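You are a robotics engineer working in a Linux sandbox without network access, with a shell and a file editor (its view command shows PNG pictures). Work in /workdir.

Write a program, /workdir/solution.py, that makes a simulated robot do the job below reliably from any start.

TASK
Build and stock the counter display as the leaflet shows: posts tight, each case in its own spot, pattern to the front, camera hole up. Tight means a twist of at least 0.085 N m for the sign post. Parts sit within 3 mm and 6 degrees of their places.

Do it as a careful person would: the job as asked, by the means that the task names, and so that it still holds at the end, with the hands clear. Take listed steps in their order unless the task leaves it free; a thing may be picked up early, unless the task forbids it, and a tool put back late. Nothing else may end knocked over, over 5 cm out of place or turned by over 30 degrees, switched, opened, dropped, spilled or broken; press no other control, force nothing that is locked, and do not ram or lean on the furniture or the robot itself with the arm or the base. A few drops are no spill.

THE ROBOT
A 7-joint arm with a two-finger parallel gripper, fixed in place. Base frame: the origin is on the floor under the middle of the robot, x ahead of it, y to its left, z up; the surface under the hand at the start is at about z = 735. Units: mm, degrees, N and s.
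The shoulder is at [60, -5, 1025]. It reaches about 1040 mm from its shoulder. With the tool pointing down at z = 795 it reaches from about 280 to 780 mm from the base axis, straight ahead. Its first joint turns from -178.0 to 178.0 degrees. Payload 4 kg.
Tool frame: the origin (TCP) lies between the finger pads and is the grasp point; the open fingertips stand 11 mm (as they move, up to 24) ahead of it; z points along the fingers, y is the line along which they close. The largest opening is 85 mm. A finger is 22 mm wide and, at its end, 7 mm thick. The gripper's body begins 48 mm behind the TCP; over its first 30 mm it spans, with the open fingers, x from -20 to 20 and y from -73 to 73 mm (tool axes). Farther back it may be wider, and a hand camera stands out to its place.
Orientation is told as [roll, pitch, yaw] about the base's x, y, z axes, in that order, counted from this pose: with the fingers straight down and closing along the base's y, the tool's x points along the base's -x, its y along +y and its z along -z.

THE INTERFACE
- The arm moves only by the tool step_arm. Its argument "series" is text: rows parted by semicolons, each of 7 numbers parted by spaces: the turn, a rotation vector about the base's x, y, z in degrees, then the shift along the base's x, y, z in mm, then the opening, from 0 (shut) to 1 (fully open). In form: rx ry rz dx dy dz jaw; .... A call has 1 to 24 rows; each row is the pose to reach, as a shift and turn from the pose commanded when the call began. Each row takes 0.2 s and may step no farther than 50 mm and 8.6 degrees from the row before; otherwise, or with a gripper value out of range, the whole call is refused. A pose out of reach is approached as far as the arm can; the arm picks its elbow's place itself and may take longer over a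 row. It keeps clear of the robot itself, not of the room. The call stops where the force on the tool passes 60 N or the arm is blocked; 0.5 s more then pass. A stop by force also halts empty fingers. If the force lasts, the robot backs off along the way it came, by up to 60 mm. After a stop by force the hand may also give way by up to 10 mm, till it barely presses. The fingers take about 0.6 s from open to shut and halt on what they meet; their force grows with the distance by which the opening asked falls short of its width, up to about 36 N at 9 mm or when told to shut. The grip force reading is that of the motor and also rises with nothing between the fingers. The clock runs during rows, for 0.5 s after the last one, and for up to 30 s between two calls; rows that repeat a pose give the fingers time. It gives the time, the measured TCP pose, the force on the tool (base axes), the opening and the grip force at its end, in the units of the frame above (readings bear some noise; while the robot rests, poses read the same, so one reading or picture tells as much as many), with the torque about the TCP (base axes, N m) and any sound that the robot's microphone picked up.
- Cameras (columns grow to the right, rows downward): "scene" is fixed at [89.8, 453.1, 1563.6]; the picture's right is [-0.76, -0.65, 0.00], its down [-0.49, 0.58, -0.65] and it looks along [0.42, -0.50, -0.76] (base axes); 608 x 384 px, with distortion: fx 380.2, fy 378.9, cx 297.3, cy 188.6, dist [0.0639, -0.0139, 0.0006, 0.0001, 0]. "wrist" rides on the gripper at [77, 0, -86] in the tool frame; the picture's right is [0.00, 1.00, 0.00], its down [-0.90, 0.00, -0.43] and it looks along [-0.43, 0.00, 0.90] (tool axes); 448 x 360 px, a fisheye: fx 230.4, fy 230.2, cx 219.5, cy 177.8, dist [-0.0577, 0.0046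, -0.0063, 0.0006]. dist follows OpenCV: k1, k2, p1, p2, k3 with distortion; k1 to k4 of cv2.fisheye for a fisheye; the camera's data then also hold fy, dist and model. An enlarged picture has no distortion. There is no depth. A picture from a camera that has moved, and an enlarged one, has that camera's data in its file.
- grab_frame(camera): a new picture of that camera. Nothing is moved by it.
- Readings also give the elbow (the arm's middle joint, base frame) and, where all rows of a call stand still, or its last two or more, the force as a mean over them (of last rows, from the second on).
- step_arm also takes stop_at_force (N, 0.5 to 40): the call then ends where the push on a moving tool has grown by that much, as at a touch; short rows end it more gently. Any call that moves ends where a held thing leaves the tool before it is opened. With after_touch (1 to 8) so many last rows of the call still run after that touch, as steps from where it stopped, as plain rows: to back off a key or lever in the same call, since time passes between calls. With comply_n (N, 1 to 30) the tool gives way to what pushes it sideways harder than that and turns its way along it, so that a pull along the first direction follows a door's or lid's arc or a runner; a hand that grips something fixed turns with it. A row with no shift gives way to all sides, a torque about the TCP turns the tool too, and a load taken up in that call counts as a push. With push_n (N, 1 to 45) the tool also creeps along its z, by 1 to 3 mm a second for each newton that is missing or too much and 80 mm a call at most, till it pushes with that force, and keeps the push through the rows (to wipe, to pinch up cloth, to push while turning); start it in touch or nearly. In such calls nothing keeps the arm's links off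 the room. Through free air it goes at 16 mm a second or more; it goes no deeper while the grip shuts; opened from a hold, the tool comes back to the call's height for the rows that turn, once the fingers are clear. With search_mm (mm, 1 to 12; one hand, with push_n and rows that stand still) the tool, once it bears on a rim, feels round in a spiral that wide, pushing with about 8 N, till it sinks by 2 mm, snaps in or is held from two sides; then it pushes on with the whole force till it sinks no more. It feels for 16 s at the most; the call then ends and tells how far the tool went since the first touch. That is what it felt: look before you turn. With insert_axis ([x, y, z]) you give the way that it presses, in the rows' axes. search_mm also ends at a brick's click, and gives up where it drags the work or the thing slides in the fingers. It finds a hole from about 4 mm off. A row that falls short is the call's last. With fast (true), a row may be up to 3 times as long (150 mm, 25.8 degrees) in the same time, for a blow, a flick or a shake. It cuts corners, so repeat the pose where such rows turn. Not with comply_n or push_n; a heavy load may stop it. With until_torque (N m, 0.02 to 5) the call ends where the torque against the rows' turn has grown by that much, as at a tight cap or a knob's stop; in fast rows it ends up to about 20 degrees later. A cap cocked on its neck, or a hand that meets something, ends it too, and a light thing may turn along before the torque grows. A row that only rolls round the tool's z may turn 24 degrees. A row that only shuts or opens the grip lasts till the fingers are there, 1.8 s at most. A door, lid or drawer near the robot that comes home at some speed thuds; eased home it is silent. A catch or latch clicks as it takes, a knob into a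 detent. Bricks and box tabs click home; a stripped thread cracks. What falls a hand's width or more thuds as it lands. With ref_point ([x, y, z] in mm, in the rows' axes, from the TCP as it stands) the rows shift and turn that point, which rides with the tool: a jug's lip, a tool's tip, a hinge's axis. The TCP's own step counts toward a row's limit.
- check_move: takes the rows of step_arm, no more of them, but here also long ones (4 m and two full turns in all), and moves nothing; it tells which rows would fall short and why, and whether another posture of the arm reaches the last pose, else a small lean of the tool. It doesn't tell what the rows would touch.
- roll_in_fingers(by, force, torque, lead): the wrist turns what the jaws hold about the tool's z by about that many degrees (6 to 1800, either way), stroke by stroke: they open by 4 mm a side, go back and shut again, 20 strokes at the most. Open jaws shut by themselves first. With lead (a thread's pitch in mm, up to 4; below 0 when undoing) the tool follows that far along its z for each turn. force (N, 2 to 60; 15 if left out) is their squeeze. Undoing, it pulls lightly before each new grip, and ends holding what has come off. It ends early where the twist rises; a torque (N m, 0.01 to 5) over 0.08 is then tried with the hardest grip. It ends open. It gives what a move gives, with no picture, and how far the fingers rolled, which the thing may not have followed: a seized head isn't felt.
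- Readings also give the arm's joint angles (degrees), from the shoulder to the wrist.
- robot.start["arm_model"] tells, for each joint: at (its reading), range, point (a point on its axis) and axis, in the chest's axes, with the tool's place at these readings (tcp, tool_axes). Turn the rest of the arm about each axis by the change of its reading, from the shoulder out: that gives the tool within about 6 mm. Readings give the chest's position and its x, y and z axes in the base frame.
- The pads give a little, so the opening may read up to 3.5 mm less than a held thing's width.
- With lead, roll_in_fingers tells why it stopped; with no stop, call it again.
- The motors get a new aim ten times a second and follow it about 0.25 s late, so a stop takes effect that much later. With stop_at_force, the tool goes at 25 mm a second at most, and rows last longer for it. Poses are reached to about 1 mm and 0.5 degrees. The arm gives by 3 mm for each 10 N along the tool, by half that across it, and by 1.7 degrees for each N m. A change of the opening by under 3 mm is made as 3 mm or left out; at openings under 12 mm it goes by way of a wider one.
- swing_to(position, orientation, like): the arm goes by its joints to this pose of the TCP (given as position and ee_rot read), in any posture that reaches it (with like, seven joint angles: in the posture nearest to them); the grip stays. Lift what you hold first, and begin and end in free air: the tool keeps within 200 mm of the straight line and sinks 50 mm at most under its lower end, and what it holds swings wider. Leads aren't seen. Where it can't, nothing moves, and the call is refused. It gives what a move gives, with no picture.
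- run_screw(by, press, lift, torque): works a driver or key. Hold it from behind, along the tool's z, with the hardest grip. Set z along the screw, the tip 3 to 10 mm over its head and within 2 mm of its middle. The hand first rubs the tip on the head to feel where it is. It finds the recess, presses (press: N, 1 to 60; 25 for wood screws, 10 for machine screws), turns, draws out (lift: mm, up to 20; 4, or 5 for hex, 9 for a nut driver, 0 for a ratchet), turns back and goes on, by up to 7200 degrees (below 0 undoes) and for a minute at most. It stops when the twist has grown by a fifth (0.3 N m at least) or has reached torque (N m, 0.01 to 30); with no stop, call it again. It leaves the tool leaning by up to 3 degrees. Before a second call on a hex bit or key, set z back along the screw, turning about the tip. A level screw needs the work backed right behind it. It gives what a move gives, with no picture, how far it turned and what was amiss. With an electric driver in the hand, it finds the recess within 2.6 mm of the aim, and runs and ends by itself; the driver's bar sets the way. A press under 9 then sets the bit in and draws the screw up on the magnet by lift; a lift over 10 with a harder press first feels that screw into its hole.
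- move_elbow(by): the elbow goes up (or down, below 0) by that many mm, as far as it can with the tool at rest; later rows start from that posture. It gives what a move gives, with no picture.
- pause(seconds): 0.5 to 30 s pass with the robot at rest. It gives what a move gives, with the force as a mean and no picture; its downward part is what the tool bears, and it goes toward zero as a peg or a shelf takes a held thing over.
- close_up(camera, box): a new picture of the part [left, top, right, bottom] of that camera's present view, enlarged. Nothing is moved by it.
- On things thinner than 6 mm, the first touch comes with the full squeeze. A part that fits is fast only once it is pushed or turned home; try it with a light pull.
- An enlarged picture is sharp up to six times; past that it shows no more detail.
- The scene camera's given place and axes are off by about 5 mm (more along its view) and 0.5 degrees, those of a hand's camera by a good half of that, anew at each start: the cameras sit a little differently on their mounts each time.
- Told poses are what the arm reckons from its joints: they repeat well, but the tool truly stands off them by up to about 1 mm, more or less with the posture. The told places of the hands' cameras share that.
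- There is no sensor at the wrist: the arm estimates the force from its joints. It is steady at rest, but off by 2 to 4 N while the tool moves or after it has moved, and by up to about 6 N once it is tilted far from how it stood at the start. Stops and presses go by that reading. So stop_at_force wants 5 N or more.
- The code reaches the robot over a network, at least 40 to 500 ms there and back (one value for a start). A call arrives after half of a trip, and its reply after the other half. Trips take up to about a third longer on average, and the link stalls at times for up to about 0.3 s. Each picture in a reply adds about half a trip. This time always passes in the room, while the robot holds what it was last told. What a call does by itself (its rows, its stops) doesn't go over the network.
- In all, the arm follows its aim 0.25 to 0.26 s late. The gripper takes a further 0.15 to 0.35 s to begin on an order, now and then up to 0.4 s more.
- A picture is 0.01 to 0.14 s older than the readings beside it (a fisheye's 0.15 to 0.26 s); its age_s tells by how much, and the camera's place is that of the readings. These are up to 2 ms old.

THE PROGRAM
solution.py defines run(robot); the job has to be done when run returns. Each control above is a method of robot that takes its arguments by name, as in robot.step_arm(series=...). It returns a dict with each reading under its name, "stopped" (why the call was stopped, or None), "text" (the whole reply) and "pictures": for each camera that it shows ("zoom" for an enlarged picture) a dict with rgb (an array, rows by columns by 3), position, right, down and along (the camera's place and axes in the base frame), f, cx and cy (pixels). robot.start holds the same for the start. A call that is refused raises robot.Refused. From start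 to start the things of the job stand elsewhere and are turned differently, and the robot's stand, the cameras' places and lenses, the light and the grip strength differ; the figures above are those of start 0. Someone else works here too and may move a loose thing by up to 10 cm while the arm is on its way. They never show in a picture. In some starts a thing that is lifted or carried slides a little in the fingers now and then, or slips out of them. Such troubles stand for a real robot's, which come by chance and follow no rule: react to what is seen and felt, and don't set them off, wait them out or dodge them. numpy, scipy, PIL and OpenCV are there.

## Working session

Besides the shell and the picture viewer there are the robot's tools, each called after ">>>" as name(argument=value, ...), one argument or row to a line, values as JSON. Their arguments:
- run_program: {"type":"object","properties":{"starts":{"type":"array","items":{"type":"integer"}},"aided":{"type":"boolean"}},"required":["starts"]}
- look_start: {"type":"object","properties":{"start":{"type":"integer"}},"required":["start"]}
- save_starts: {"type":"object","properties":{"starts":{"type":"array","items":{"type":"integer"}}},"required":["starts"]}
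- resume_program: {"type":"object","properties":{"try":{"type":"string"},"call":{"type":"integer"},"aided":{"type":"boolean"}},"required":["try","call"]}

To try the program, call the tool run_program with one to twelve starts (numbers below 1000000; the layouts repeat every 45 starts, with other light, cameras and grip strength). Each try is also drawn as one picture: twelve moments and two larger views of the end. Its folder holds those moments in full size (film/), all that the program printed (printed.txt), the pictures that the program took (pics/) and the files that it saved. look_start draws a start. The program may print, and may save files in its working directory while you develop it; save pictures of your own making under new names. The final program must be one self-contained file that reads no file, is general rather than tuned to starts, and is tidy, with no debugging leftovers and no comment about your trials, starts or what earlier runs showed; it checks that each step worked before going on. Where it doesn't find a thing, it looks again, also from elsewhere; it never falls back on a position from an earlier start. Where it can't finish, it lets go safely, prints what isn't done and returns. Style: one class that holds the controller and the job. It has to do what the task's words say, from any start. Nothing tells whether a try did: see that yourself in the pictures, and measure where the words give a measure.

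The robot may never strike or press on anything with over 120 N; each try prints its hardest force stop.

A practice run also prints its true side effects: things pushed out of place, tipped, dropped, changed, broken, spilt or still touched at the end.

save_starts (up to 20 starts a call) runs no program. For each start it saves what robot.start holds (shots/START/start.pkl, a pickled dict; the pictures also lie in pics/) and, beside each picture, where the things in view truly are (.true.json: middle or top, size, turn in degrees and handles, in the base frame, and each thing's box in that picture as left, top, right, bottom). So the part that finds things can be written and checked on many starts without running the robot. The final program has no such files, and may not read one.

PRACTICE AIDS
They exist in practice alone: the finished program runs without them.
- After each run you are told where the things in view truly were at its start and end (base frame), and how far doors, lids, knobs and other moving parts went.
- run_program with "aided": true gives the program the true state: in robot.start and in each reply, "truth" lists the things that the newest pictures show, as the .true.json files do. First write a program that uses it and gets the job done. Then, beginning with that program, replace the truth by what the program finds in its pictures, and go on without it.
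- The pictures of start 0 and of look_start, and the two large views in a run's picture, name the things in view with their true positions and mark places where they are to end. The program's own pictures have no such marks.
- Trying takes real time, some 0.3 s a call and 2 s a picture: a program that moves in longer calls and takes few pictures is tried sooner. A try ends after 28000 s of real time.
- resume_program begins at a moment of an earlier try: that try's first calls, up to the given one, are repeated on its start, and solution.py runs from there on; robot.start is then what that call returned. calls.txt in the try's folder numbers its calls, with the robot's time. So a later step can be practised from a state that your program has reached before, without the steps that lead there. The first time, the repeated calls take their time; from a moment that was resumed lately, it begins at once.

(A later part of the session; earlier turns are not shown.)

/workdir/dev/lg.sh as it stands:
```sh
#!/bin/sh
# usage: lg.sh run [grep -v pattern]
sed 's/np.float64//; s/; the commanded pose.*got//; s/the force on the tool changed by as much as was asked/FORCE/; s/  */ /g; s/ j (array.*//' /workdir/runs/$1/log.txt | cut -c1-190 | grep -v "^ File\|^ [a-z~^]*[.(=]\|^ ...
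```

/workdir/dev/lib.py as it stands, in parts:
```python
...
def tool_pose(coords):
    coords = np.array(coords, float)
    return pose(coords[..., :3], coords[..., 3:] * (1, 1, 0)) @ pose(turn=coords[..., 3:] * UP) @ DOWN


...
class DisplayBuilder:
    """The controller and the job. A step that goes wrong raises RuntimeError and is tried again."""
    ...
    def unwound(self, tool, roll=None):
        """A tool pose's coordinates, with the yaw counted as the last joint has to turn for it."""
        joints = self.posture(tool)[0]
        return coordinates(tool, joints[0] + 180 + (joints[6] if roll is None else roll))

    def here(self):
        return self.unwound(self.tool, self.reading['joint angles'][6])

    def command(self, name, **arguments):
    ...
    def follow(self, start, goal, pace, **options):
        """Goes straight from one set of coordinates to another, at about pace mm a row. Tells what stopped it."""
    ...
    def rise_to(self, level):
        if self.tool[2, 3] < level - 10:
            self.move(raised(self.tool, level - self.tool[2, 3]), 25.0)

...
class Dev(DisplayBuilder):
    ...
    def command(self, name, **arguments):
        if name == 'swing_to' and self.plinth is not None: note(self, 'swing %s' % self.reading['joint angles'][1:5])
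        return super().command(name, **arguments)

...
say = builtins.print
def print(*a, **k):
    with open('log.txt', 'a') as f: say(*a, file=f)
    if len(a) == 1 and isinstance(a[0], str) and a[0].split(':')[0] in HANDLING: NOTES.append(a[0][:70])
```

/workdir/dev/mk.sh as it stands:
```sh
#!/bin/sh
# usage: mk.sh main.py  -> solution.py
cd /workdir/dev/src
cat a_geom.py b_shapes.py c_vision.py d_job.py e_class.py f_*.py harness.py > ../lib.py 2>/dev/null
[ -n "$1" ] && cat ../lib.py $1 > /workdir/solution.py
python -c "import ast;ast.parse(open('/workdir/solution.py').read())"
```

```bash
cd /workdir/dev; cat > src/main_x.py <<'E'


def run(robot):
    b = DisplayBuilder(robot)
    def show(tag=''): say(tag, b.reading['text'][:520].replace('\n', ' | '))
    def go(*c):
        b.follow(b.here(), b.unwound(tool_pose(c)), 25.0); say(b.reading['position'], b.reading['joint angles'], b.reading['elbow'])
    b.rise_to(1120)
    go(321, 532, 1100, 0, 0, -45); b.command('move_elbow', by=150)
    go(173, 535, 1006, 0, 0, -135)
    go(26.7, 537, 975, -1.6, 7, -225)
    go(36, 532, 925, -2.3, 6.8, -225)
    go(36, 532, 948, -2.3, 6.8, -225)
    go(36, 532, 973, -2.3, 6.8, -225)
    b.command('move_elbow', by=150); show('elbow')
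    say(robot.check_move(series='2.9 0.2 0.5 165.6 -108.2 34.5 1')['text'])
    b.follow(b.here(), b.here() + (165, -108, 34, 0, 0, 0), 18.0); show('move')
    for d in ('10 0 0', '-10 0 0', '0 10 0', '0 -10 0', '0 0 10', '0 0 -10'):
        say(d, robot.check_move(series='0 0 0 %s 1' % d)['text'])
    for by in (-20, 40):
        b.command('move_elbow', by=by); say(b.reading['joint angles'], b.reading['elbow'])
E
./mk.sh main_x.py
```

```text
(no output)
```

>>> run_program(
  starts=[53],
)

```text
start 53: the program ran to its end; ended at 29 s after 20 calls; force stops 0; side effects: none; picture: runs/042_start53/film.png
truly, at the start (base frame, mm): display plinth middle [403.0, 410.0, 756.0], turned -45.0 degrees; white riser middle [452.0, 115.0, 774.0], turned 63.0 degrees; white riser middle [520.0, 110.0, 774.0], turned -59.0 degrees; display shelf middle [293.0, 301.0, 749.0], turned -45.0 degrees; header sign middle [661.0, 166.0, 782.0], turned 45.0 degrees; yellow price card middle [527.0, 194.0, 770.0], turned -45.0 degrees; red offer card middle [562.0, 230.0, 770.0], turned -45.0 degrees; purple case holder middle [113.0, 460.0, 754.0], turned -45.0 degrees; teal wave phone case middle [122.0, 660.0, 822.0], turned -45.0 degrees; purple case holder middle [148.0, 495.0, 754.0], turned -45.0 degrees; orange dotted phone case middle [16.0, 553.0, 822.0], turned -45.0 degrees; purple case holder middle [184.0, 530.0, 754.0], turned -45.0 degrees; yellow star phone case middle [158.0, 695.0, 822.0], turned -45.0 degrees; purple case holder middle [219.0, 566.0, 754.0], turned -45.0 degrees; white heart phone case middle [51.0, 589.0, 822.0], turned -45.0 degrees; purple case holder middle [413.0, 674.0, 748.0], turned 105.0 degrees
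truly, at the end (base frame, mm): display plinth middle [403.0, 410.0, 756.0], turned -45.0 degrees; white riser middle [452.0, 115.0, 774.0], turned 63.0 degrees; white riser middle [520.0, 110.0, 774.0], turned -59.0 degrees; display shelf middle [293.0, 301.0, 749.0], turned -45.0 degrees; header sign middle [661.0, 166.0, 782.0], turned 45.0 degrees; yellow price card middle [527.0, 194.0, 770.0], turned -45.0 degrees; red offer card middle [562.0, 230.0, 770.0], turned -45.0 degrees; purple case holder middle [113.0, 460.0, 754.0], turned -45.0 degrees; teal wave phone case middle [122.0, 660.0, 822.0], turned -45.0 degrees; purple case holder middle [148.0, 495.0, 754.0], turned -45.0 degrees; orange dotted phone case middle [16.0, 553.0, 822.0], turned -45.0 degrees; purple case holder middle [184.0, 530.0, 754.0], turned -45.0 degrees; yellow star phone case middle [158.0, 695.0, 822.0], turned -45.0 degrees; purple case holder middle [219.0, 566.0, 754.0], turned -45.0 degrees; white heart phone case middle [51.0, 589.0, 822.0], turned -45.0 degrees; purple case holder middle [413.0, 674.0, 748.0], turned 105.0 degrees
[13.3, 388.0, 1067.1] [96.3, 11.2, -0.4, 90.0, 0.2, 78.7, 80.0] [56.0, 82.0, 1437.9]
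[172.7, 535.7, 1005.8] [92.4, 35.8, 28.1, 66.5, -16.3, 81.5, -21.6] [56.2, 249.1, 1363.9]
[26.4, 536.6, 974.6] [112.6, 39.8, 44.6, 71.6, -32.9, 82.9, -114.1] [-38.0, 254.9, 1345.1]
[36.5, 532.4, 925.4] [112.1, 42.4, 44.3, 77.4, -35.2, 76.8, -109.9] [-41.1, 268.0, 1332.9]
[36.3, 531.7, 948.6] [111.7, 41.2, 44.5, 74.7, -34.1, 80.4, -111.3] [-37.0, 263.1, 1338.0]
[35.6, 531.8, 973.0] [111.9, 39.6, 44.7, 72.5, -32.9, 83.0, -112.3] [-35.0, 254.9, 1346.0]
elbow clock: 21.3 | position: [35.6, 532.0, 972.9] | ee_rot: [6.3, -3.3, 135.2] | contact_force: [-2.4, -0.2, -1.8] | ft_torque: [-0.29, -0.22, -0.02] | grip_width: 85.1 | grip_force: 0.0 | joint angles: [103.6, 36.5, 27.7, 72.0, -22.8, 79.2, -119.6] | elbow: [7.1, 246.8, 1361.0] | out of reach, approached as far as the arm can: row 1 | chest position: [0.1, 0.1, 1024.7] | chest axes: [[1.0, 0.0, 0.0], [0.0, 1.0, 0.0], [0.0, 0.0, 1.0]]
every row is in reach
move clock: 24.9 | position: [201.0, 423.8, 1006.5] | ee_rot: [6.3, -3.3, 135.2] | contact_force: [-2.3, 1.9, -3.3] | mean force: [-2.32, 2.0, -3.32] | ft_torque: [-0.32, -0.29, 0.18] | grip_width: 85.1 | grip_force: 0.1 | joint angles: [87.5, 25.3, 30.2, 84.6, -17.4, 79.2, -99.5] | elbow: [74.1, 182.1, 1403.9] | joints allow a turn about the tool's z of: [100.0, -350.0] | chest position: [0.1, 0.1, 1024.7] | chest axes: [[1.0, 0.0, 0.0], [0.0, 1.0, 0.0], [0.0, 0.0, 1.0]]
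10 0 0 every row is in reach
-10 0 0 every row is in reach
0 10 0 every row is in reach
0 -10 0 every row is in reach
0 0 10 every row is in reach
0 0 -10 every row is in reach
[100.8, 30.1, 53.4, 85.1, -27.7, 83.4, -89.6] [28.1, 213.0, 1386.0]
[90.6, 26.0, 35.3, 84.7, -19.5, 80.0, -97.5] [63.9, 188.0, 1401.1]
```

```bash
cd /workdir; cat > solution.py <<'E'
import numpy as np
def run(robot):
    def show(r): print(r['text'][:620].replace('\n',' | '))
    show(robot.start)
    print(robot.check_move(series='2.9 0.2 0.5 165.6 -108.2 34.5 0')['text'])
    for d in ('10 0 0', '-10 0 0', '0 10 0', '0 -10 0', '0 0 10', '0 0 -10', '1 -0.7 0.2'):
        print(d, robot.check_move(series='0 0 0 %s 0' % d)['text'])
    s=np.linspace(0,1,13)[1:]; s=s*s*(3-2*s)
    show(robot.step_arm(series=';'.join('%f %f %f %f %f %f 0'%tuple(k*np.array((2.9,.2,.5,165,-108,34))) for k in s)))
E
```

```text
(no output)
```

>>> resume_program(
  try="040_start53",
  call=556,
)

```text
start 53: the program ran to its end; ended at 1298 s after 9 calls; force stops 0; side effects: show orange is still touched; picture: runs/043_start53/film.png
truly, at the start (base frame, mm): display plinth middle [403.0, 410.0, 756.0], turned -45.0 degrees; white riser middle [452.0, 115.0, 774.0], turned 63.0 degrees; white riser middle [520.0, 110.0, 774.0], turned -59.0 degrees; display shelf middle [293.0, 301.0, 749.0], turned -45.0 degrees; header sign middle [661.0, 166.0, 782.0], turned 45.0 degrees; yellow price card middle [527.0, 194.0, 770.0], turned -45.0 degrees; red offer card middle [562.0, 230.0, 770.0], turned -45.0 degrees; purple case holder middle [113.0, 460.0, 754.0], turned -45.0 degrees; teal wave phone case middle [122.0, 660.0, 822.0], turned -45.0 degrees; purple case holder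 middle [148.0, 495.0, 754.0], turned -45.0 degrees; orange dotted phone case middle [16.0, 553.0, 822.0], turned -45.0 degrees; purple case holder middle [184.0, 530.0, 754.0], turned -45.0 degrees; yellow star phone case middle [158.0, 695.0, 822.0], turned -45.0 degrees; purple case holder middle [219.0, 566.0, 754.0], turned -45.0 degrees; white heart phone case middle [51.0, 589.0, 822.0], turned -45.0 degrees; purple case holder middle [413.0, 674.0, 748.0], turned 105.0 degrees
truly, at the end (base frame, mm): display plinth middle [405.0, 412.0, 756.0], turned -45.0 degrees; white riser middle [318.0, 538.0, 792.0], turned 135.0 degrees; white riser middle [531.0, 327.0, 792.0], turned -45.0 degrees; display shelf middle [425.0, 432.0, 827.0], turned 135.0 degrees; header sign middle [455.0, 464.0, 1019.0], turned 135.0 degrees; yellow price card middle [527.0, 194.0, 770.0], turned -45.0 degrees; red offer card middle [562.0, 230.0, 770.0], turned -45.0 degrees; purple case holder middle [312.0, 461.0, 772.0], turned -45.0 degrees; teal wave phone case middle [353.0, 502.0, 912.0], turned -45.0 degrees; purple case holder middle [496.0, 362.0, 842.0], turned -45.0 degrees; orange dotted phone case middle [18.0, 555.0, 896.0], turned -46.0 degrees; purple case holder middle [425.0, 432.0, 842.0], turned -44.0 degrees; yellow star phone case middle [158.0, 695.0, 822.0], turned -45.0 degrees; purple case holder middle [354.0, 502.0, 842.0], turned 135.0 degrees; white heart phone case middle [51.0, 589.0, 822.0], turned -45.0 degrees; purple case holder middle [454.0, 321.0, 772.0], turned -45.0 degrees
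clock: 1296.5 | position: [36.7, 531.9, 973.1] | ee_rot: [-2.2, 6.8, 134.7] | contact_force: [0.6, 1.7, -2.0] | ft_torque: [-0.19, 0.09, 0.03] | grip_width: 11.8 | grip_force: 40.0 | joint angles: [114.5, 39.1, 36.3, 70.0, -15.6, 80.0, -126.4] | elbow: [-45.1, 246.9, 1349.0] | out of reach, approached as far as the arm can: row 1 | chest position: [0.1, 0.1, 1024.7] | chest axes: [[1.0, 0.0, 0.0], [0.0, 1.0, 0.0], [0.0, 0.0, 1.0]]
would fall short: row 1 (row 1: the arm would meet the robot's body; short by 201.0 mm and 3.0 degrees; another posture of the arm reaches the last pose)
10 0 0 every row is in reach
-10 0 0 would fall short: row 1 (row 1: the arm would meet the robot's body; short by 7.0 mm and 0.0 degrees; another posture of the arm reaches the last pose)
0 10 0 every row is in reach
0 -10 0 would fall short: row 1 (row 1: the arm would meet the robot's body; short by 10.0 mm and 0.0 degrees; another posture of the arm reaches the last pose)
0 0 10 would fall short: row 1 (row 1: the arm would meet the robot's body; short by 9.0 mm and 0.0 degrees; another posture of the arm reaches the last pose)
0 0 -10 every row is in reach
1 -0.7 0.2 every row is in reach
clock: 1298.2 | position: [36.7, 531.9, 973.0] | ee_rot: [-2.2, 6.8, 134.7] | contact_force: [0.6, 1.7, -2.1] | ft_torque: [-0.19, 0.09, 0.01] | grip_width: 11.8 | grip_force: 40.1 | joint angles: [114.5, 39.1, 36.3, 70.0, -15.6, 80.0, -126.4] | elbow: [-45.1, 246.9, 1349.0] | out of reach, approached as far as the arm can: row 1 (row 1: the arm would meet the robot's body; short by 3.0 mm and 0.0 degrees) | joints allow a turn about the tool's z of: [0.0, 0.0] | chest position: [0.1, 0.1, 1024.7] | chest axes: [[1.0, 0.0, 0.0], [0.0, 1.0, 0.0], [0.0, 0.0, 1.0]]
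```

```bash
cd /workdir; dev/lg.sh 040_start59 | sed -n '/=== step 9 holder purple install/,$p' | grep -v "fit#" | head -12 | cut -c1-200;  awk '$1>=700 && $1<=760' runs/040_start59/moves.txt | grep -v "None None" | cut -c1-200 | sed 's/\] \[[-0-9., ]*\] \([0-9.]*\) \[/] \1 [/' | head -50; grep refused runs/040_start59/log.txt | cut -c1-100 | sort | uniq -c | sort -rn | head -3
```

```text
=== step 9 holder purple install
 take holder purple hold [-24. 0. 30.15 0. -0. 0. ] cost 70.8 tool [213.05 315.74 771.19 0. -0. 131.54]
 sank, left -0.4 F [-0.8, 0.0, 0.2]
 taken width 24.0 force [-0.2, 0.2, -0.5] [82.3, 28.8, 24.3, 123.5, -21.7, 31.5, -90.3]
 lined up holder end [ 0. 0.43 2.89 12. -0. 0. ] grip [-24.28 -0.41 30.45 -0.01 0.19 0.21] [18.7, 33.9, -21.5, 112.3, 22.9, 25.5, 79.5]
 sank, left 0.7 F [0.2, -0.3, 0.7]
 let go at [ 0.19 -29.51 3.57 12.15 0.06 -0.02] F [0.2, -0.3, 0.7]
 inspected holder [ 0.36 0.41 0.09 -0. -0. 0.41] on plinth [ 0.36 -29.59 0.09 -0. -0. 0.41]
=== step 10 holder purple install
 take holder purple hold [-0. 0. 37.15 0. -0. 0. ] cost 44.0 tool [226.1 365.4 777.53 0. -0. 136.24]
 sank, left -0.1 F [-1.3, 0.1, -0.4]
 taken width 24.0 force [-0.4, -0.3, -1.4] [80.8, 32.1, 21.7, 113.4, -18.6, 38.2, -90.7]
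700 step_arm 1546.5 [295.3, 570.8, 937.5] [-1.3, 0.2, 136.6] 11.5 [68.8, 46.3, 2.3, 56.3, -1.1, 76.3, -110.3] 0.145 -0.028 -0.351 -1.682 0.402 19.100 0.000 5
701 step_arm 1548.6 [295.5, 571.1, 929.9] [-1.3, 0.2, 135.9] 11.5 [68.9, 46.6, 2.5, 57.1, -1.2, 75.2, -111.0] -0.000 -0.000 -0.351 -0.006 0.196 -7.538 0.000 8
702 step_arm 1550.8 [295.2, 570.6, 929.8] [-1.3, 0.3, 136.4] 11.5 [68.9, 46.6, 2.5, 57.2, -1.1, 75.2, -110.6] 0.000 0.000 0.349 -0.206 -0.104 0.062 0.000 8
703 step_arm 1552.9 [295.2, 571.1, 930.4] [-1.3, 0.3, 136.3] 11.5 [69.0, 46.6, 2.6, 57.0, -1.1, 75.3, -110.7] -0.000 -0.000 -0.150 -0.102 0.584 0.223 0.000 8
704 step_arm 1557.1 [294.3, 571.1, 906.4] [-1.4, -0.1, 136.3] 11.5 [68.9, 47.5, 2.4, 59.8, -1.4, 71.4, -110.5] 0.000 0.000 0.000 -0.077 0.103 -24.377 0.000 18
705 step_arm 1558.5 [295.1, 570.7, 906.5] [-1.4, 0.3, 136.3] 18.5 [69.0, 47.5, 2.6, 59.7, -1.2, 71.6, -110.6] 0.000 0.000 0.000 0.000 0.000 0.000 0.218 2
706 step_arm 1561.0 [294.5, 571.2, 928.4] [-1.4, 0.3, 136.3] 18.5 [69.1, 46.6, 2.7, 57.5, -1.2, 74.8, -110.6] -0.000 0.000 -0.000 0.000 0.000 22.000 0.218 10
707 step_arm 1562.8 [294.7, 571.1, 953.8] [-1.4, 0.3, 136.3] 18.5 [69.1, 45.7, 2.8, 54.5, -1.2, 78.6, -110.6] -0.000 0.000 -0.000 0.000 0.000 25.000 0.218 6
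708 step_arm 1564.8 [294.6, 571.0, 953.5] [-1.4, 0.3, 136.3] 85.2 [69.1, 45.7, 2.8, 54.6, -1.2, 78.6, -110.6] 0.000 0.000 0.000 0.000 0.000 0.000 1.000 2
709 step_arm 1567.4 [368.5, 368.0, 1026.9] [0.0, 0.1, 120.1] 85.2 [54.8, 24.4, 7.5, 78.8, -3.1, 77.0, -107.1] -0.631 1.291 -16.303 74.054 -203.147 73.565 1.000 10
712 step_arm 1570.1 [368.5, 368.4, 1051.9] [-0.1, 0.0, 90.1] 85.2 [58.7, 23.8, 13.9, 75.4, -5.6, 81.3, -135.1] 0.098 0.026 -30.100 0.000 0.000 25.000 1.000 9
713 step_arm 1572.7 [571.5, 271.6, 1095.2] [0.1, 0.0, 89.7] 85.2 [33.4, 40.0, 16.2, 40.0, -10.6, 101.0, -113.2] -0.000 0.100 -0.100 202.216 -96.206 43.360 1.000 10
716 step_arm 1574.9 [500.9, 340.8, 1094.4] [0.1, 0.0, 89.7] 85.2 [44.2, 35.8, 16.0, 47.9, -9.4, 97.4, -122.6] -0.000 -0.100 0.300 -70.124 68.773 -0.124 1.000 6
719 step_arm 1577.8 [411.1, 407.2, 1098.2] [0.0, -0.1, 120.3] 85.2 [53.2, 32.1, 8.9, 53.1, -4.8, 95.0, -105.7] 0.026 -0.098 30.300 -89.694 66.661 2.703 1.000 9
722 step_arm 1581.6 [493.2, 330.4, 1152.7] [-0.2, -0.1, 179.7] 85.2 [36.5, 35.7, -1.7, 36.7, 0.8, 107.6, -37.9] -0.052 -0.091 59.700 81.835 -76.916 55.284 1.000 14
725 step_arm 1584.7 [462.6, 189.5, 929.9] [0.4, 15.1, -179.9] 85.2 [31.9, 17.9, 1.8, 110.8, 11.7, 39.0, -38.5] -0.238 -15.099 0.272 -30.276 -141.342 -222.935 1.000 11
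726 step_arm 1586.1 [463.0, 188.5, 880.0] [-0.1, 15.1, 180.0] 85.2 [32.1, 22.7, 2.7, 115.3, 12.9, 29.3, -40.2] 0.386 0.100 0.004 0.324 -0.442 -50.135 1.000 4
729 step_arm 1595.1 [434.4, 188.7, 866.0] [-17.8, -1.8, 104.3] 85.2 [42.5, 20.6, 17.7, 125.5, -13.5, 17.5, -90.6] 25.739 2.476 -72.792 -28.797 -0.168 -13.966 1.000 18
730 step_arm 1599.2 [405.6, 188.3, 852.5] [1.5, -21.9, 27.2] 85.2 [37.7, 19.4, 13.0, 134.9, -56.2, 7.4, -123.9] 27.762 9.889 -71.403 -28.797 -0.168 -13.966 1.000 18
731 step_arm 1603.4 [377.0, 188.5, 837.9] [26.2, -0.4, -48.9] 85.2 [-25.6, 54.9, -83.0, 141.9, -77.9, -53.2, -175.1] 29.669 17.142 -69.226 -28.797 -0.168 -13.966 1.000 18
733 step_arm 1608.1 [386.8, 196.9, 850.9] [-0.4, -26.2, 41.2] 85.2 [-25.2, 46.6, -77.8, 139.0, -81.3, -43.1, -82.3] -30.263 -25.746 80.711 10.022 8.710 12.973 1.000 20
734 step_arm 1612.7 [396.9, 205.8, 863.8] [-26.4, 0.2, 130.9] 85.2 [-24.9, 42.4, -75.9, 136.0, -86.4, -38.4, 12.3] -30.282 -25.839 80.674 10.022 8.710 12.973 1.000 20
735 step_arm 1617.2 [406.8, 214.1, 877.3] [0.2, 26.3, -138.9] 85.2 [-25.5, 42.7, -78.6, 132.8, -92.3, -40.3, 108.2] -30.301 -25.932 80.637 10.022 8.710 12.973 1.000 20
736 step_arm 1621.1 [414.1, 220.6, 886.4] [25.0, 9.7, -69.3] 85.2 [-23.4, 68.2, -102.2, 130.9, -88.8, -75.4, 175.3] -30.320 -26.025 80.600 10.022 8.710 12.973 1.000 20
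737 step_arm 1622.1 [412.6, 222.0, 884.0] [25.6, 8.7, -68.1] 85.2 [-20.1, 75.0, -107.5, 131.6, -86.7, -85.7, 175.1] -7.814 -6.321 20.155 2.988 2.739 -21.607 1.000 7
740 step_arm 1627.7 [411.6, 222.2, 904.2] [25.5, 8.8, -68.1] 85.2 [-8.0, 91.9, -129.5, 130.2, -86.2, -116.5, 175.7] 0.000 0.000 -0.000 0.000 0.000 209.362 1.000 11
741 swing_to 1640.0 [398.5, 213.3, 1093.2] [0.0, -0.1, -147.7] 85.2 [30.5, 12.2, -2.0, 84.0, 0.4, 84.0, -0.2]  1
742 step_arm 1648.8 [376.5, 187.4, 863.1] [-26.6, 0.1, 130.7] 85.2 [-0.1, 18.4, -30.0, 141.3, -39.8, -4.4, -35.4] 28.728 -4.413 -79.790 -22.123 -25.575 -230.390 1.000 20
743 step_arm 1650.0 [375.9, 188.3, 837.7] [-26.6, 0.1, 130.7] 85.2 [-5.3, 26.5, -38.8, 143.0, -43.1, -14.8, -31.3] 0.103 -0.067 0.233 -0.123 0.325 -25.290 1.000 3
744 move_elbow 1651.3 [376.1, 188.2, 837.7] [-26.6, 0.1, 130.7] 85.2 [-0.3, 24.7, -31.9, 143.1, -30.9, -12.4, -43.6]  1
746 step_arm 1652.8 [416.8, 222.9, 865.2] [-26.6, 0.1, 131.2] 85.2 [16.0, 20.4, -14.1, 132.9, -36.7, 1.4, -40.4] 0.103 -0.067 0.233 40.746 34.662 27.086 1.000 4
749 step_arm 1666.0 [396.4, 205.6, 851.0] [-0.6, -26.6, 41.0] 85.2 [-4.8, 25.9, -40.7, 137.8, -67.0, -12.9, -98.9] 30.388 26.300 -80.686 -20.556 -17.174 -13.914 1.000 21
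750 step_arm 1670.8 [376.2, 188.0, 837.4] [26.2, -0.2, -49.2] 85.2 [-25.8, 56.8, -84.7, 142.1, -78.1, -55.6, -175.2] 30.502 26.025 -80.732 -20.556 -17.174 -13.914 1.000 21
752 step_arm 1672.2 [416.1, 223.6, 863.6] [26.2, -0.2, -49.2] 85.2 [-23.4, 55.2, -85.5, 131.5, -87.0, -54.7, -164.6] 0.102 -0.264 -0.010 40.064 35.744 26.713 1.000 4
755 step_arm 1678.0 [416.0, 223.5, 863.5] [26.4, -0.4, -49.2] 37.5 [-23.3, 55.1, -85.4, 131.9, -86.4, -54.7, -165.2] 0.000 0.000 0.000 0.000 0.000 0.000 0.435 2
756 step_arm 1680.0 [434.4, 234.2, 834.1] [27.8, 6.5, -45.5] 37.5 [-27.2, 64.1, -82.7, 128.8, -82.6, -48.9, -156.7] 5.999 3.781 3.591 18.690 10.609 -30.000 0.435 7
757 step_arm 1681.2 [434.7, 234.3, 829.8] [27.4, 6.7, -45.6] 37.5 [-27.1, 64.6, -82.1, 128.6, -82.5, -48.7, -156.5] -0.029 0.135 -0.022 0.290 -0.091 -4.507 0.435 3
758 step_arm 1683.3 [434.9, 234.0, 820.8] [27.4, 6.7, -45.6] 37.5 [-26.6, 65.5, -80.9, 128.9, -80.4, -48.5, -157.7] 0.000 0.000 0.000 -0.010 -0.191 -8.207 0.435 8
759 step_arm 1685.9 [443.3, 242.4, 798.8] [27.4, 6.7, -45.6] 37.5 [-24.4, 68.8, -78.1, 127.7, -75.9, -49.1, -159.4] 0.000 0.000 0.000 8.842 7.986 -22.272 0.435 10
760 step_arm 1687.2 [443.3, 242.3, 798.9] [27.4, 6.7, -45.6] 24.0 [-24.4, 68.8, -78.1, 127.7, -75.9, -49.0, -159.4] 0.000 0.000 0.000 0.000 0.000 0.000 0.141 2
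      5    refused swing_to it found no way there; nothing moved {'position': [502.6703685826157, 80.9884712
      5    refused swing_to it found no way there; nothing moved {'position': [494.58937345228827, 116.85648
      5    refused swing_to it found no way there; nothing moved {'position': [489.8304234041511, 133.313389
```

```bash
cd /workdir; dev/lg.sh 040_start63 | sed -n '/=== step 12/,$p' | head -40 | cut -c1-165; awk '$1>=618 && $1<=660' runs/040_start63/moves.txt | grep -v "None None" | cut -c1-200
```

```text
=== step 12 case teal install
 [619] fit#282 rack 0.79 d=[-1.35 -1.2 0.03 -0. 0. 0.34] -> [142.4 615.89 763.74 1.47 -0.59 -44.88]
 [620] fit#283 case 0.90 d=[ 0.54 0.83 -0.17 0.11 0.01 -0.22] -> [161.28 634.1 749.27 1.58 -0.62 -45.1 ]
 take case teal hold [-33. 0. 151.5 0. -0. 0. ] cost 4.7 tool [134.95 654.33 900.73 1.19 -1.15 -45.1 ]
 sank, left 0.2 F [-0.8, -1.0, 0.4]
 taken width 11.5 force [0.1, -1.5, 0.1] [81.8, 53.2, -6.0, 40.2, 5.6, 85.2, 49.4]
 [632] fit#284 case 0.26 d=[ 0.05 0.15 -0.88 -1.9 0. 1.38] -> [374.96 455.75 893.36 0.12 -5. -45.39]
 [633] fit#285 plinth 0.97 d=[ 0.09 -0.02 0.11 0. 0. -0.11] -> [443.28 384.57 758.25 0. 0. -44.02]
 [633] fit#286 holder 0.98 d=[-0.11 1.09 0. -0. -0. 0.09] -> [392.41 474.91 828.27 0. 0. -44.1 ]
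 NOTE slid [ -2.6 -0.4 -5.2 -1.3 -13. -0.7]
 [637] fit#287 case 0.53 d=[-0.05 -0.24 -0.06 -0.15 0.01 0.03] -> [372.9 453.55 893.07 -1.53 -4.42 -44.24]
 [638] fit#288 plinth 0.93 d=[ 0.75 0.04 0.09 0. -0. 0.11] -> [443.85 384.08 758.24 -0. -0. -43.91]
 [638] fit#289 holder 0.95 d=[-0.43 0.18 0. -0. -0. 0.01] -> [392.62 474.75 828.25 0. -0. -43.98]
 lined up case end [ 0.85 0. 3.45 0. -4.5 0. ] grip [-30.61 0.68 158.61 -1.35 13.2 -0.6 ] [50.4, 35.6, -9.0, 57.5, -3.6, 86.5, 77.6]
 [641] fit#290 case 0.40 d=[-0.15 -0.1 0.35 0.01 -0.01 -0.09] -> [392.69 474.79 859.18 -1.56 -4. -44.04]
case: the part was not seen in the hand
=== step 12 case teal install
 [646] fit#291 case 0.32 d=[ 1.5 0.06 7.75 1.27 0.01 -0.41] -> [370.74 453.65 884.67 -2.67 -4.06 -43.52]
 [647] fit#292 plinth 0.91 d=[ 0.14 0.21 0.03 0. -0. 0.01] -> [444.09 384.13 758.17 0. -0. -43.9 ]
 [647] fit#293 holder 0.88 d=[ 0.86 0.02 0. -0. 0. -0.13] -> [393.48 474.21 828.19 0. 0. -44.1 ]
 NOTE slid [ -5.5 -0.2 -0.6 -0.5 -14.8 0.9]
 [651] fit#294 case 0.56 d=[-0.01 -0.03 0.22 -0.36 0. 0.61] -> [374.32 452.9 892.73 -1.95 -4.59 -44.49]
 [652] fit#295 plinth 0.98 d=[-0.76 0.05 0.02 -0. 0. 0.2 ] -> [443.58 384.69 758.16 0. 0. -43.71]
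 [652] fit#296 holder 0.98 d=[ 0.73 0.04 0. -0. 0. 0.05] -> [393.21 474.13 828.18 0. 0. -43.86]
 lined up case end [ 0.85 0. 3.45 0. -4.5 0. ] grip [-24.97 0.95 159.18 -2.32 28.03 0.55] [40.0, 36.2, -13.2, 60.5, -15.6, 84.3, 87.1]
 [655] fit#297 case 0.56 d=[ 0.34 -0.02 2.49 0.65 0. -0.53] -> [392.44 473.99 858.18 -1.93 -4.11 -43.37]
 [656] fit#298 plinth 0.94 d=[-0.66 -0.29 0.22 -0. 0. -0.17] -> [442.9 384.94 758.36 0. 0. -43.88]
 [656] fit#299 holder 0.45 d=[ 0.24 -0.04 0. -0. 0. 0.02] -> [392.94 474.32 828.38 0. 0. -44.01]
 [656] fit#300 holder 0.46 d=[ 0.28 -0.05 -0.01 -0. 0. 0.02] -> [392.97 474.29 828.37 0. 0. -44.01]
case: the holder was not seen
=== step 5 holder purple track_down
 [667] fit#301 holder 0.76 d=[ 0. 0.04 -0. 0.33 -0.01 -0.01] -> [ 392.34 472.74 856.43 -165.59 68.71 -1.26]
 [667] fit#302 holder 0.77 d=[-0. -0.04 -0. -0.32 0.01 -0.01] -> [392.34 472.74 856.43 68.68 165.51 1.11]
 [667] fit#303 holder 0.83 d=[ 0.02 0.01 -0. 0.02 -0.01 -0. ] -> [392.76 472.88 830.43 -0.86 -0.51 134.91]
 [667] fit#304 holder 0.83 d=[-0. -0. -0. -0.02 0. -0. ] -> [392.77 472.87 830.43 0.41 -0.7 -45.08]
 [667] fit#305 holder 0.77 d=[-0.02 -0.04 0. -0.34 0. -0.01] -> [392.34 472.74 856.43 68.68 165.51 1.11]
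 [667] fit#306 holder 0.77 d=[ 0.02 0.04 -0. 0.34 -0. -0. ] -> [ 392.34 472.74 856.43 -165.59 68.72 -1.26]
 [667] fit#307 holder 0.82 d=[ 0.02 -0. -0.01 -0.01 0. -0.01] -> [392.77 472.87 830.43 0.4 -0.69 -45.08]
 [667] fit#308 holder 0.83 d=[ 0. 0.01 -0.01 0.02 -0.01 -0.01] -> [392.75 472.88 830.42 -0.85 -0.49 134.91]
 [667] fit#309 holder 0.77 d=[-0.02 -0.04 0. -0.33 0.01 -0.01] -> [392.34 472.74 856.43 68.68 165.51 1.12]
618 step_arm 1493.2 [134.4, 652.6, 977.7] [1.6, -0.2, -45.3] [-1.1, -1.4, -1.0] 85.2 [82.6, 53.3, -5.0, 35.0, 5.3, 90.7, 49.3] 0.188 -0.158 -0.125 -358.127 215.286 -115.754 1.000 17
621 step_arm 1495.5 [134.5, 652.7, 977.9] [1.7, -0.2, -45.3] [-0.8, -1.2, -1.2] 24.8 [82.6, 53.3, -5.0, 35.0, 5.3, 90.7, 49.3] 0.000 0.000 0.000 0.000 0.000 0.000 0.287 2
622 step_arm 1497.3 [134.4, 653.7, 948.0] [1.7, -0.2, -45.3] [0.2, -0.8, 0.3] 24.8 [82.4, 53.7, -5.2, 39.7, 5.5, 85.6, 48.9] 0.131 0.194 0.198 -0.125 1.057 -30.000 0.287 6
623 step_arm 1498.8 [134.5, 654.0, 936.7] [1.7, 0.4, -44.8] [-0.9, 0.9, -0.1] 24.8 [81.9, 53.4, -5.6, 42.4, 5.3, 82.8, 49.4] 0.131 0.194 0.198 -0.025 0.057 -11.285 0.287 4
624 step_arm 1501.0 [134.4, 654.0, 928.5] [1.7, 0.4, -44.8] [0.4, -0.6, -0.8] 24.8 [81.9, 53.6, -5.6, 43.4, 5.4, 81.6, 49.3] -0.000 -0.000 -0.000 -0.125 -0.243 -7.985 0.287 8
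625 step_arm 1503.9 [135.2, 653.9, 900.9] [1.7, 0.4, -44.8] [-0.8, -1.0, 0.4] 24.8 [81.7, 54.5, -5.8, 46.7, 5.6, 77.4, 49.1] 0.000 0.000 0.000 0.548 0.328 -27.774 0.287 11
626 step_arm 1505.3 [135.2, 653.9, 901.1] [1.7, 0.4, -44.9] [-0.8, -0.9, 0.6] 11.5 [81.6, 54.5, -5.8, 46.7, 5.6, 77.4, 49.0] 0.000 0.000 0.000 0.000 0.000 0.000 0.000 2
627 step_arm 1509.8 [135.0, 653.9, 950.7] [1.7, 0.4, -44.8] [0.1, -1.5, 0.1] 11.5 [81.8, 53.2, -6.0, 40.2, 5.6, 85.2, 49.4] -0.000 -0.000 0.000 0.000 0.000 50.000 0.000 19
628 step_arm 1511.2 [134.4, 653.5, 975.8] [0.7, -1.7, -44.8] [-0.8, -0.1, -0.6] 11.5 [82.9, 55.8, -5.4, 30.1, 6.2, 94.8, 49.7] -2.188 -1.027 0.335 0.000 0.000 25.000 0.000 4
629 step_arm 1515.5 [341.0, 484.8, 1066.7] [0.0, -4.2, -44.1] [-0.6, -0.5, -2.5] 11.5 [60.1, 37.0, -4.3, 50.6, 6.6, 93.7, 72.6] -2.198 -1.242 0.691 206.099 -169.611 90.680 0.000 18
630 step_arm 1516.9 [340.5, 483.7, 1041.3] [0.0, -4.1, -44.1] [-0.2, -1.1, 0.2] 11.5 [59.9, 36.7, -4.6, 55.6, 6.7, 88.9, 72.1] 0.051 0.053 0.026 -0.501 -0.911 -25.220 0.000 4
634 step_arm 1521.1 [340.7, 483.9, 1066.7] [-0.4, 2.2, -44.1] [-0.4, -0.7, -0.9] 11.5 [55.5, 35.8, -6.8, 52.7, 1.8, 91.5, 75.0] 4.093 5.062 -0.378 0.000 0.000 25.000 0.000 4
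635 step_arm 1522.5 [342.6, 483.1, 1047.2] [-1.2, 8.8, -45.0] [-0.2, -0.4, -0.5] 11.5 [50.4, 35.6, -9.0, 57.5, -3.6, 86.5, 77.6] 4.027 5.372 -0.726 2.582 -0.367 -19.783 0.000 4
639 step_arm 1527.3 [362.8, 504.6, 1015.5] [-1.4, 9.0, -44.9] [-0.8, -1.1, -0.4] 11.5 [50.3, 40.8, -9.0, 53.8, -3.2, 85.2, 78.3] -0.257 0.092 0.301 19.909 21.096 -30.797 0.000 8
642 step_arm 1533.4 [362.8, 504.3, 1030.3] [-1.8, 8.6, -45.0] [0.0, -1.5, -1.2] 11.5 [50.6, 41.0, -8.9, 50.6, -3.0, 88.6, 77.9] 0.000 -0.000 -0.000 0.000 0.000 15.000 0.000 8
643 step_arm 1534.8 [363.0, 504.2, 1056.1] [-1.4, 8.9, -44.5] [0.8, -0.7, 0.2] 11.5 [50.5, 40.8, -9.2, 46.5, -3.0, 92.6, 78.0] 0.304 -0.185 0.211 0.000 0.000 25.000 0.000 4
644 step_arm 1536.3 [343.3, 483.9, 1047.7] [-1.2, 8.5, -44.9] [0.6, -1.0, -0.5] 11.5 [51.1, 35.7, -7.8, 57.0, -4.1, 86.9, 78.0] -0.187 -0.119 -0.229 -19.933 -20.153 -7.697 0.000 4
648 step_arm 1540.5 [343.0, 483.9, 1072.9] [-1.6, 16.3, -44.6] [0.0, 0.5, -1.0] 11.5 [45.7, 35.4, -10.6, 55.0, -10.2, 89.2, 81.3] 5.053 5.581 0.336 0.000 0.000 25.000 0.000 4
649 step_arm 1542.0 [347.7, 480.7, 1049.4] [-2.0, 23.2, -44.2] [1.8, 0.7, -0.6] 11.5 [40.0, 36.2, -13.2, 60.5, -15.6, 84.3, 87.1] 4.923 5.320 0.267 4.961 -3.927 -23.569 0.000 4
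653 step_arm 1546.1 [367.5, 499.8, 1017.1] [-2.1, 23.6, -44.1] [1.3, -2.4, -0.3] 11.5 [40.2, 41.3, -13.2, 57.3, -15.2, 82.8, 88.2] 0.088 0.392 0.428 19.544 19.132 -32.068 0.000 8
657 step_arm 1550.9 [367.4, 499.5, 1032.3] [-2.1, 23.6, -44.1] [1.1, -1.3, -1.4] 11.5 [40.2, 41.0, -13.3, 55.2, -15.1, 85.1, 87.3] -0.000 -0.000 -0.000 0.000 0.000 15.000 0.000 7
658 step_arm 1552.6 [367.5, 499.1, 1057.5] [-2.1, 23.6, -44.1] [1.0, -1.0, -1.4] 11.5 [40.5, 40.6, -13.5, 51.1, -15.0, 89.2, 85.8] -0.000 -0.000 -0.000 0.000 0.000 25.000 0.000 4
659 step_arm 1554.8 [276.0, 482.6, 1077.3] [-2.1, 23.6, -44.1] [1.3, -0.2, -1.0] 11.5 [43.2, 29.3, -15.9, 67.7, -16.1, 81.8, 81.4] -0.000 -0.000 -0.000 -91.560 -16.798 20.019 0.000 8
660 step_arm 1557.7 [165.2, 471.4, 1032.8] [8.0, -4.7, -7.2] [-1.0, -0.6, -0.2] 11.5 [66.8, 20.0, -18.7, 86.4, 12.1, 67.0, 85.2] -3.166 -30.429 34.385 -110.620 -11.161 -45.000 0.000 11
```

```bash
cd /workdir; python - <<'E'
import cv2,numpy as np
fs=['632_284_case0','632_284_case1','637_287_case0','641_290_case0','651_294_case0','655_297_case0']
ims=[cv2.resize(cv2.imread('runs/040_start63/ov/%s.jpg'%f),(480,480),interpolation=cv2.INTER_AREA) for f in fs]
cv2.imwrite('tmp/m.png',np.vstack([np.hstack(ims[:3]),np.hstack(ims[3:])]))
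E
```

```text
(no output)
```

View /workdir/tmp/m.png

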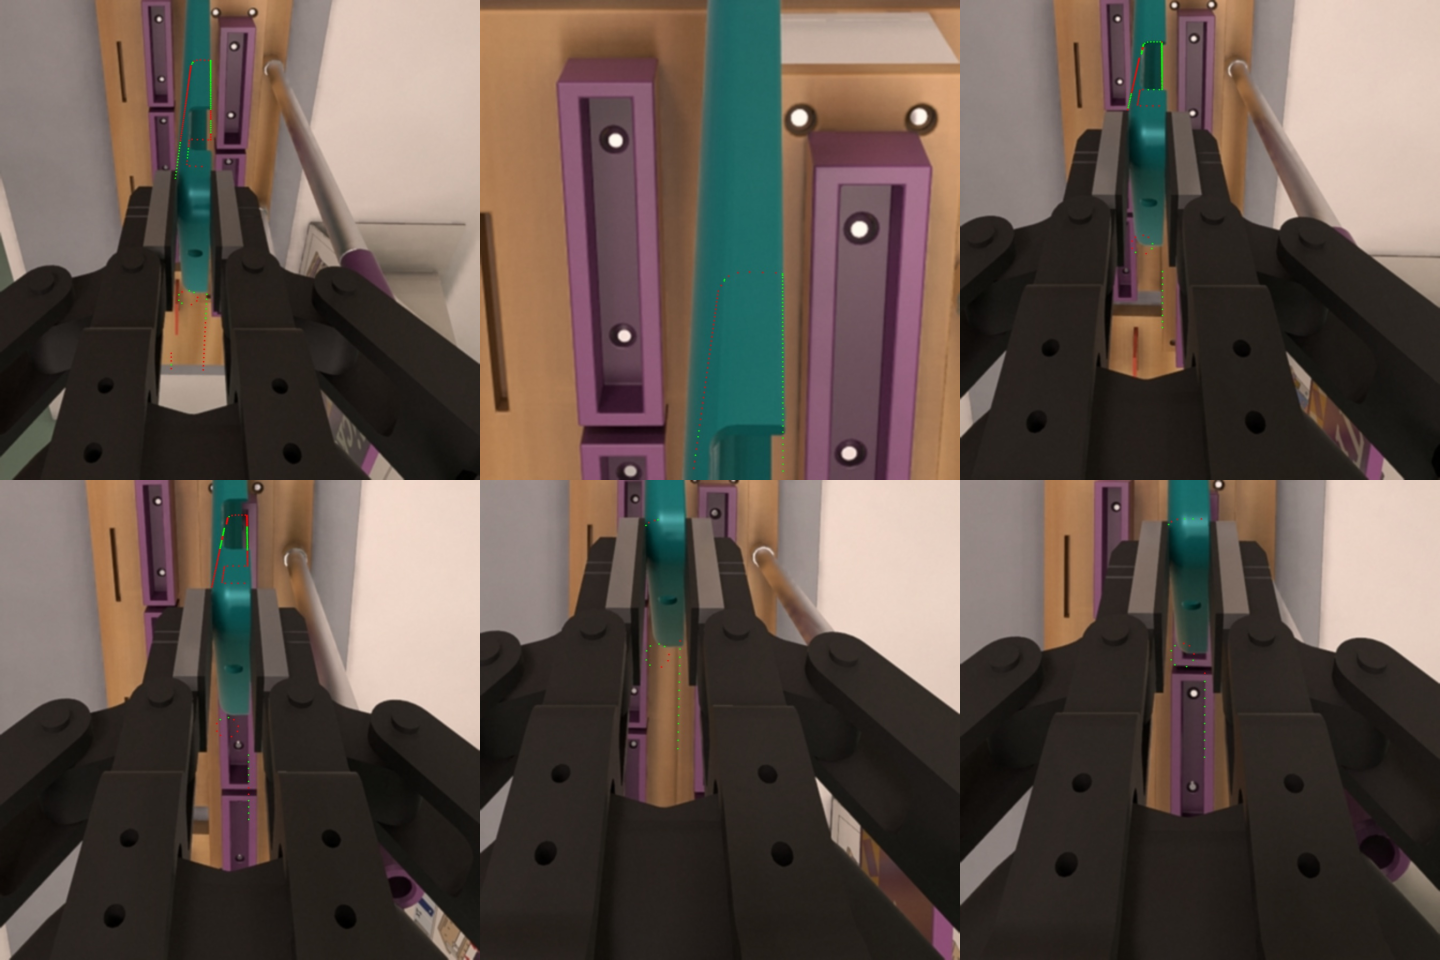

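```bash
cd /workdir; cat > solution.py <<'E'
import numpy as np
def run(robot):
    def show(r): print(r['position'], r['joint angles'], r['elbow'], r['stopped'], [l for l in r['text'].split('\n') if 'reach' in l], [k for k in r if 'reach' in k])
    def chk(s): print(s, '->', robot.check_move(series=s)['text'][:150])
    chk('0 0 0 165 0 0 0;0 0 0 165 -108 34 0')
    chk('0 0 0 60 0 0 0;0 0 0 165 -108 34 0')
    chk('0 0 0 0 20 0 0;0 0 0 165 -108 34 0')
    chk('0 0 0 0 60 0 0;0 0 0 165 -108 34 0')
    chk('0 0 0 0 60 60 0;0 0 0 165 -108 34 0')
    chk('0 0 0 60 60 60 0;0 0 0 165 -108 34 0')
    chk('0 0 0 0 60 0 0;0 0 0 0 60 150 0')
    chk('0 0 0 0 0 -10 0;0 0 0 165 -108 34 0')
    chk('0 0 30 0 0 0 0;0 0 30 165 -108 34 0')
    print(robot.check_move(series='0 0 0 165 -108 34 0').keys())
    show(robot.move_elbow(by=-10)); show(robot.move_elbow(by=20)); show(robot.move_elbow(by=10))
    chk('0 0 0 165 -108 34 0')
    show(robot.step_arm(series='0 0 0 0 10 0 0;0 0 0 0 20 0 0'))
    show(robot.move_elbow(by=150))
    chk('0 0 0 165 -128 34 0')
    try: show(robot.swing_to(position=[200,420,1200],orientation=[0,0,135],like=[72,20,0,70,0,90,-120]))
    except robot.Refused as e: print(e)
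E
```

```text
(no output)
```

>>> resume_program(
  try="040_start53",
  call=556,
)

```text
start 53: the program ran to its end; ended at 1305 s after 18 calls; force stops 0; side effects: show orange is still touched; picture: runs/044_start53/film.png
truly, at the start (base frame, mm): display plinth middle [403.0, 410.0, 756.0], turned -45.0 degrees; white riser middle [452.0, 115.0, 774.0], turned 63.0 degrees; white riser middle [520.0, 110.0, 774.0], turned -59.0 degrees; display shelf middle [293.0, 301.0, 749.0], turned -45.0 degrees; header sign middle [661.0, 166.0, 782.0], turned 45.0 degrees; yellow price card middle [527.0, 194.0, 770.0], turned -45.0 degrees; red offer card middle [562.0, 230.0, 770.0], turned -45.0 degrees; purple case holder middle [113.0, 460.0, 754.0], turned -45.0 degrees; teal wave phone case middle [122.0, 660.0, 822.0], turned -45.0 degrees; purple case holder middle [148.0, 495.0, 754.0], turned -45.0 degrees; orange dotted phone case middle [16.0, 553.0, 822.0], turned -45.0 degrees; purple case holder middle [184.0, 530.0, 754.0], turned -45.0 degrees; yellow star phone case middle [158.0, 695.0, 822.0], turned -45.0 degrees; purple case holder middle [219.0, 566.0, 754.0], turned -45.0 degrees; white heart phone case middle [51.0, 589.0, 822.0], turned -45.0 degrees; purple case holder middle [413.0, 674.0, 748.0], turned 105.0 degrees
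truly, at the end (base frame, mm): display plinth middle [405.0, 412.0, 756.0], turned -45.0 degrees; white riser middle [318.0, 538.0, 792.0], turned 135.0 degrees; white riser middle [531.0, 327.0, 792.0], turned -45.0 degrees; display shelf middle [425.0, 432.0, 827.0], turned 135.0 degrees; header sign middle [455.0, 464.0, 1019.0], turned 135.0 degrees; yellow price card middle [527.0, 194.0, 770.0], turned -45.0 degrees; red offer card middle [562.0, 230.0, 770.0], turned -45.0 degrees; purple case holder middle [312.0, 461.0, 772.0], turned -45.0 degrees; teal wave phone case middle [353.0, 502.0, 912.0], turned -45.0 degrees; purple case holder middle [496.0, 362.0, 842.0], turned -45.0 degrees; orange dotted phone case middle [173.0, 447.0, 1128.0], turned -46.0 degrees; purple case holder middle [425.0, 432.0, 842.0], turned -44.0 degrees; yellow star phone case middle [158.0, 695.0, 822.0], turned -45.0 degrees; purple case holder middle [354.0, 502.0, 842.0], turned 135.0 degrees; white heart phone case middle [51.0, 589.0, 822.0], turned -45.0 degrees; purple case holder middle [454.0, 321.0, 772.0], turned -45.0 degrees
0 0;0 0 0 165 -108 34 0 -> would fall short: row 2 (row 2: the arm would meet the robot's body; short by 133.0 mm and 0.0 degrees; another posture of the arm reaches the last po
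0 0 0 0 20 0 0;0 0 0 165 -108 34 0 -> would fall short: row 2 (row 2: the arm would meet the robot's body; short by 175.0 mm and 0.0 degrees; another posture of the arm reaches the last po
0 0 0 0 60 0 0;0 0 0 165 -108 34 0 -> would fall short: row 2 (row 2: the arm would meet the robot's body; short by 137.0 mm and 0.0 degrees; another posture of the arm reaches the last po
0 0 0 0 60 60 0;0 0 0 165 -108 34 0 -> would fall short: row 2 (row 2: the arm would meet the robot's body; short by 148.0 mm and 0.0 degrees; another posture of the arm reaches the last po
0 0 0 60 60 60 0;0 0 0 165 -108 34 0 -> would fall short: row 2 (row 2: the arm would meet the robot's body; short by 98.0 mm and 0.0 degrees; another posture of the arm reaches the last pos
0 0 0 0 60 0 0;0 0 0 0 60 150 0 -> would fall short: row 2 (row 2: joint 6 at its end (1 is at the shoulder); short by 11.0 mm and 0.0 degrees; no clear posture reaches the last pose fr
0 0 0 0 0 -10 0;0 0 0 165 -108 34 0 -> would fall short: row 2 (row 2: the arm would meet the robot's body; short by 197.0 mm and 0.0 degrees; another posture of the arm reaches the last po
0 0 30 0 0 0 0;0 0 30 165 -108 34 0 -> would fall short: row 1, 2 (row 1: the arm would meet the robot's body; short by 0.0 mm and 29.0 degrees; another posture of the arm reaches the last 
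dict_keys(['stopped', 'text', 'would fall short', 'pictures'])
[36.7, 531.9, 973.0] [114.5, 39.1, 36.3, 70.0, -15.6, 80.0, -126.4] [-45.1, 246.9, 1349.0] None [] []
[36.7, 531.9, 973.0] [114.5, 39.1, 36.3, 70.0, -15.6, 80.0, -126.4] [-45.1, 246.9, 1349.0] None [] []
[36.7, 531.9, 973.0] [114.5, 39.1, 36.3, 70.0, -15.6, 80.0, -126.4] [-45.1, 246.9, 1349.0] None [] []
0 0 0 165 -108 34 0 -> would fall short: row 1 (row 1: the arm would meet the robot's body; short by 200.0 mm and 0.0 degrees; another posture of the arm reaches the last po
[36.3, 552.0, 972.8] [112.7, 41.8, 35.7, 64.6, -16.4, 82.5, -126.6] [-42.9, 263.9, 1336.0] None [] []
[36.0, 551.8, 973.1] [110.2, 40.8, 29.9, 64.5, -12.6, 81.8, -129.2] [-30.1, 263.0, 1341.0] None ['out of reach, approached as far as the arm can: row 1'] ['out of reach, approached as far as the arm can']
0 0 0 165 -128 34 0 -> every row is in reach
[199.8, 419.5, 1200.4] [71.4, 19.4, -0.2, 54.2, 0.2, 106.3, -116.5] [109.8, 131.0, 1422.0] None [] []
```

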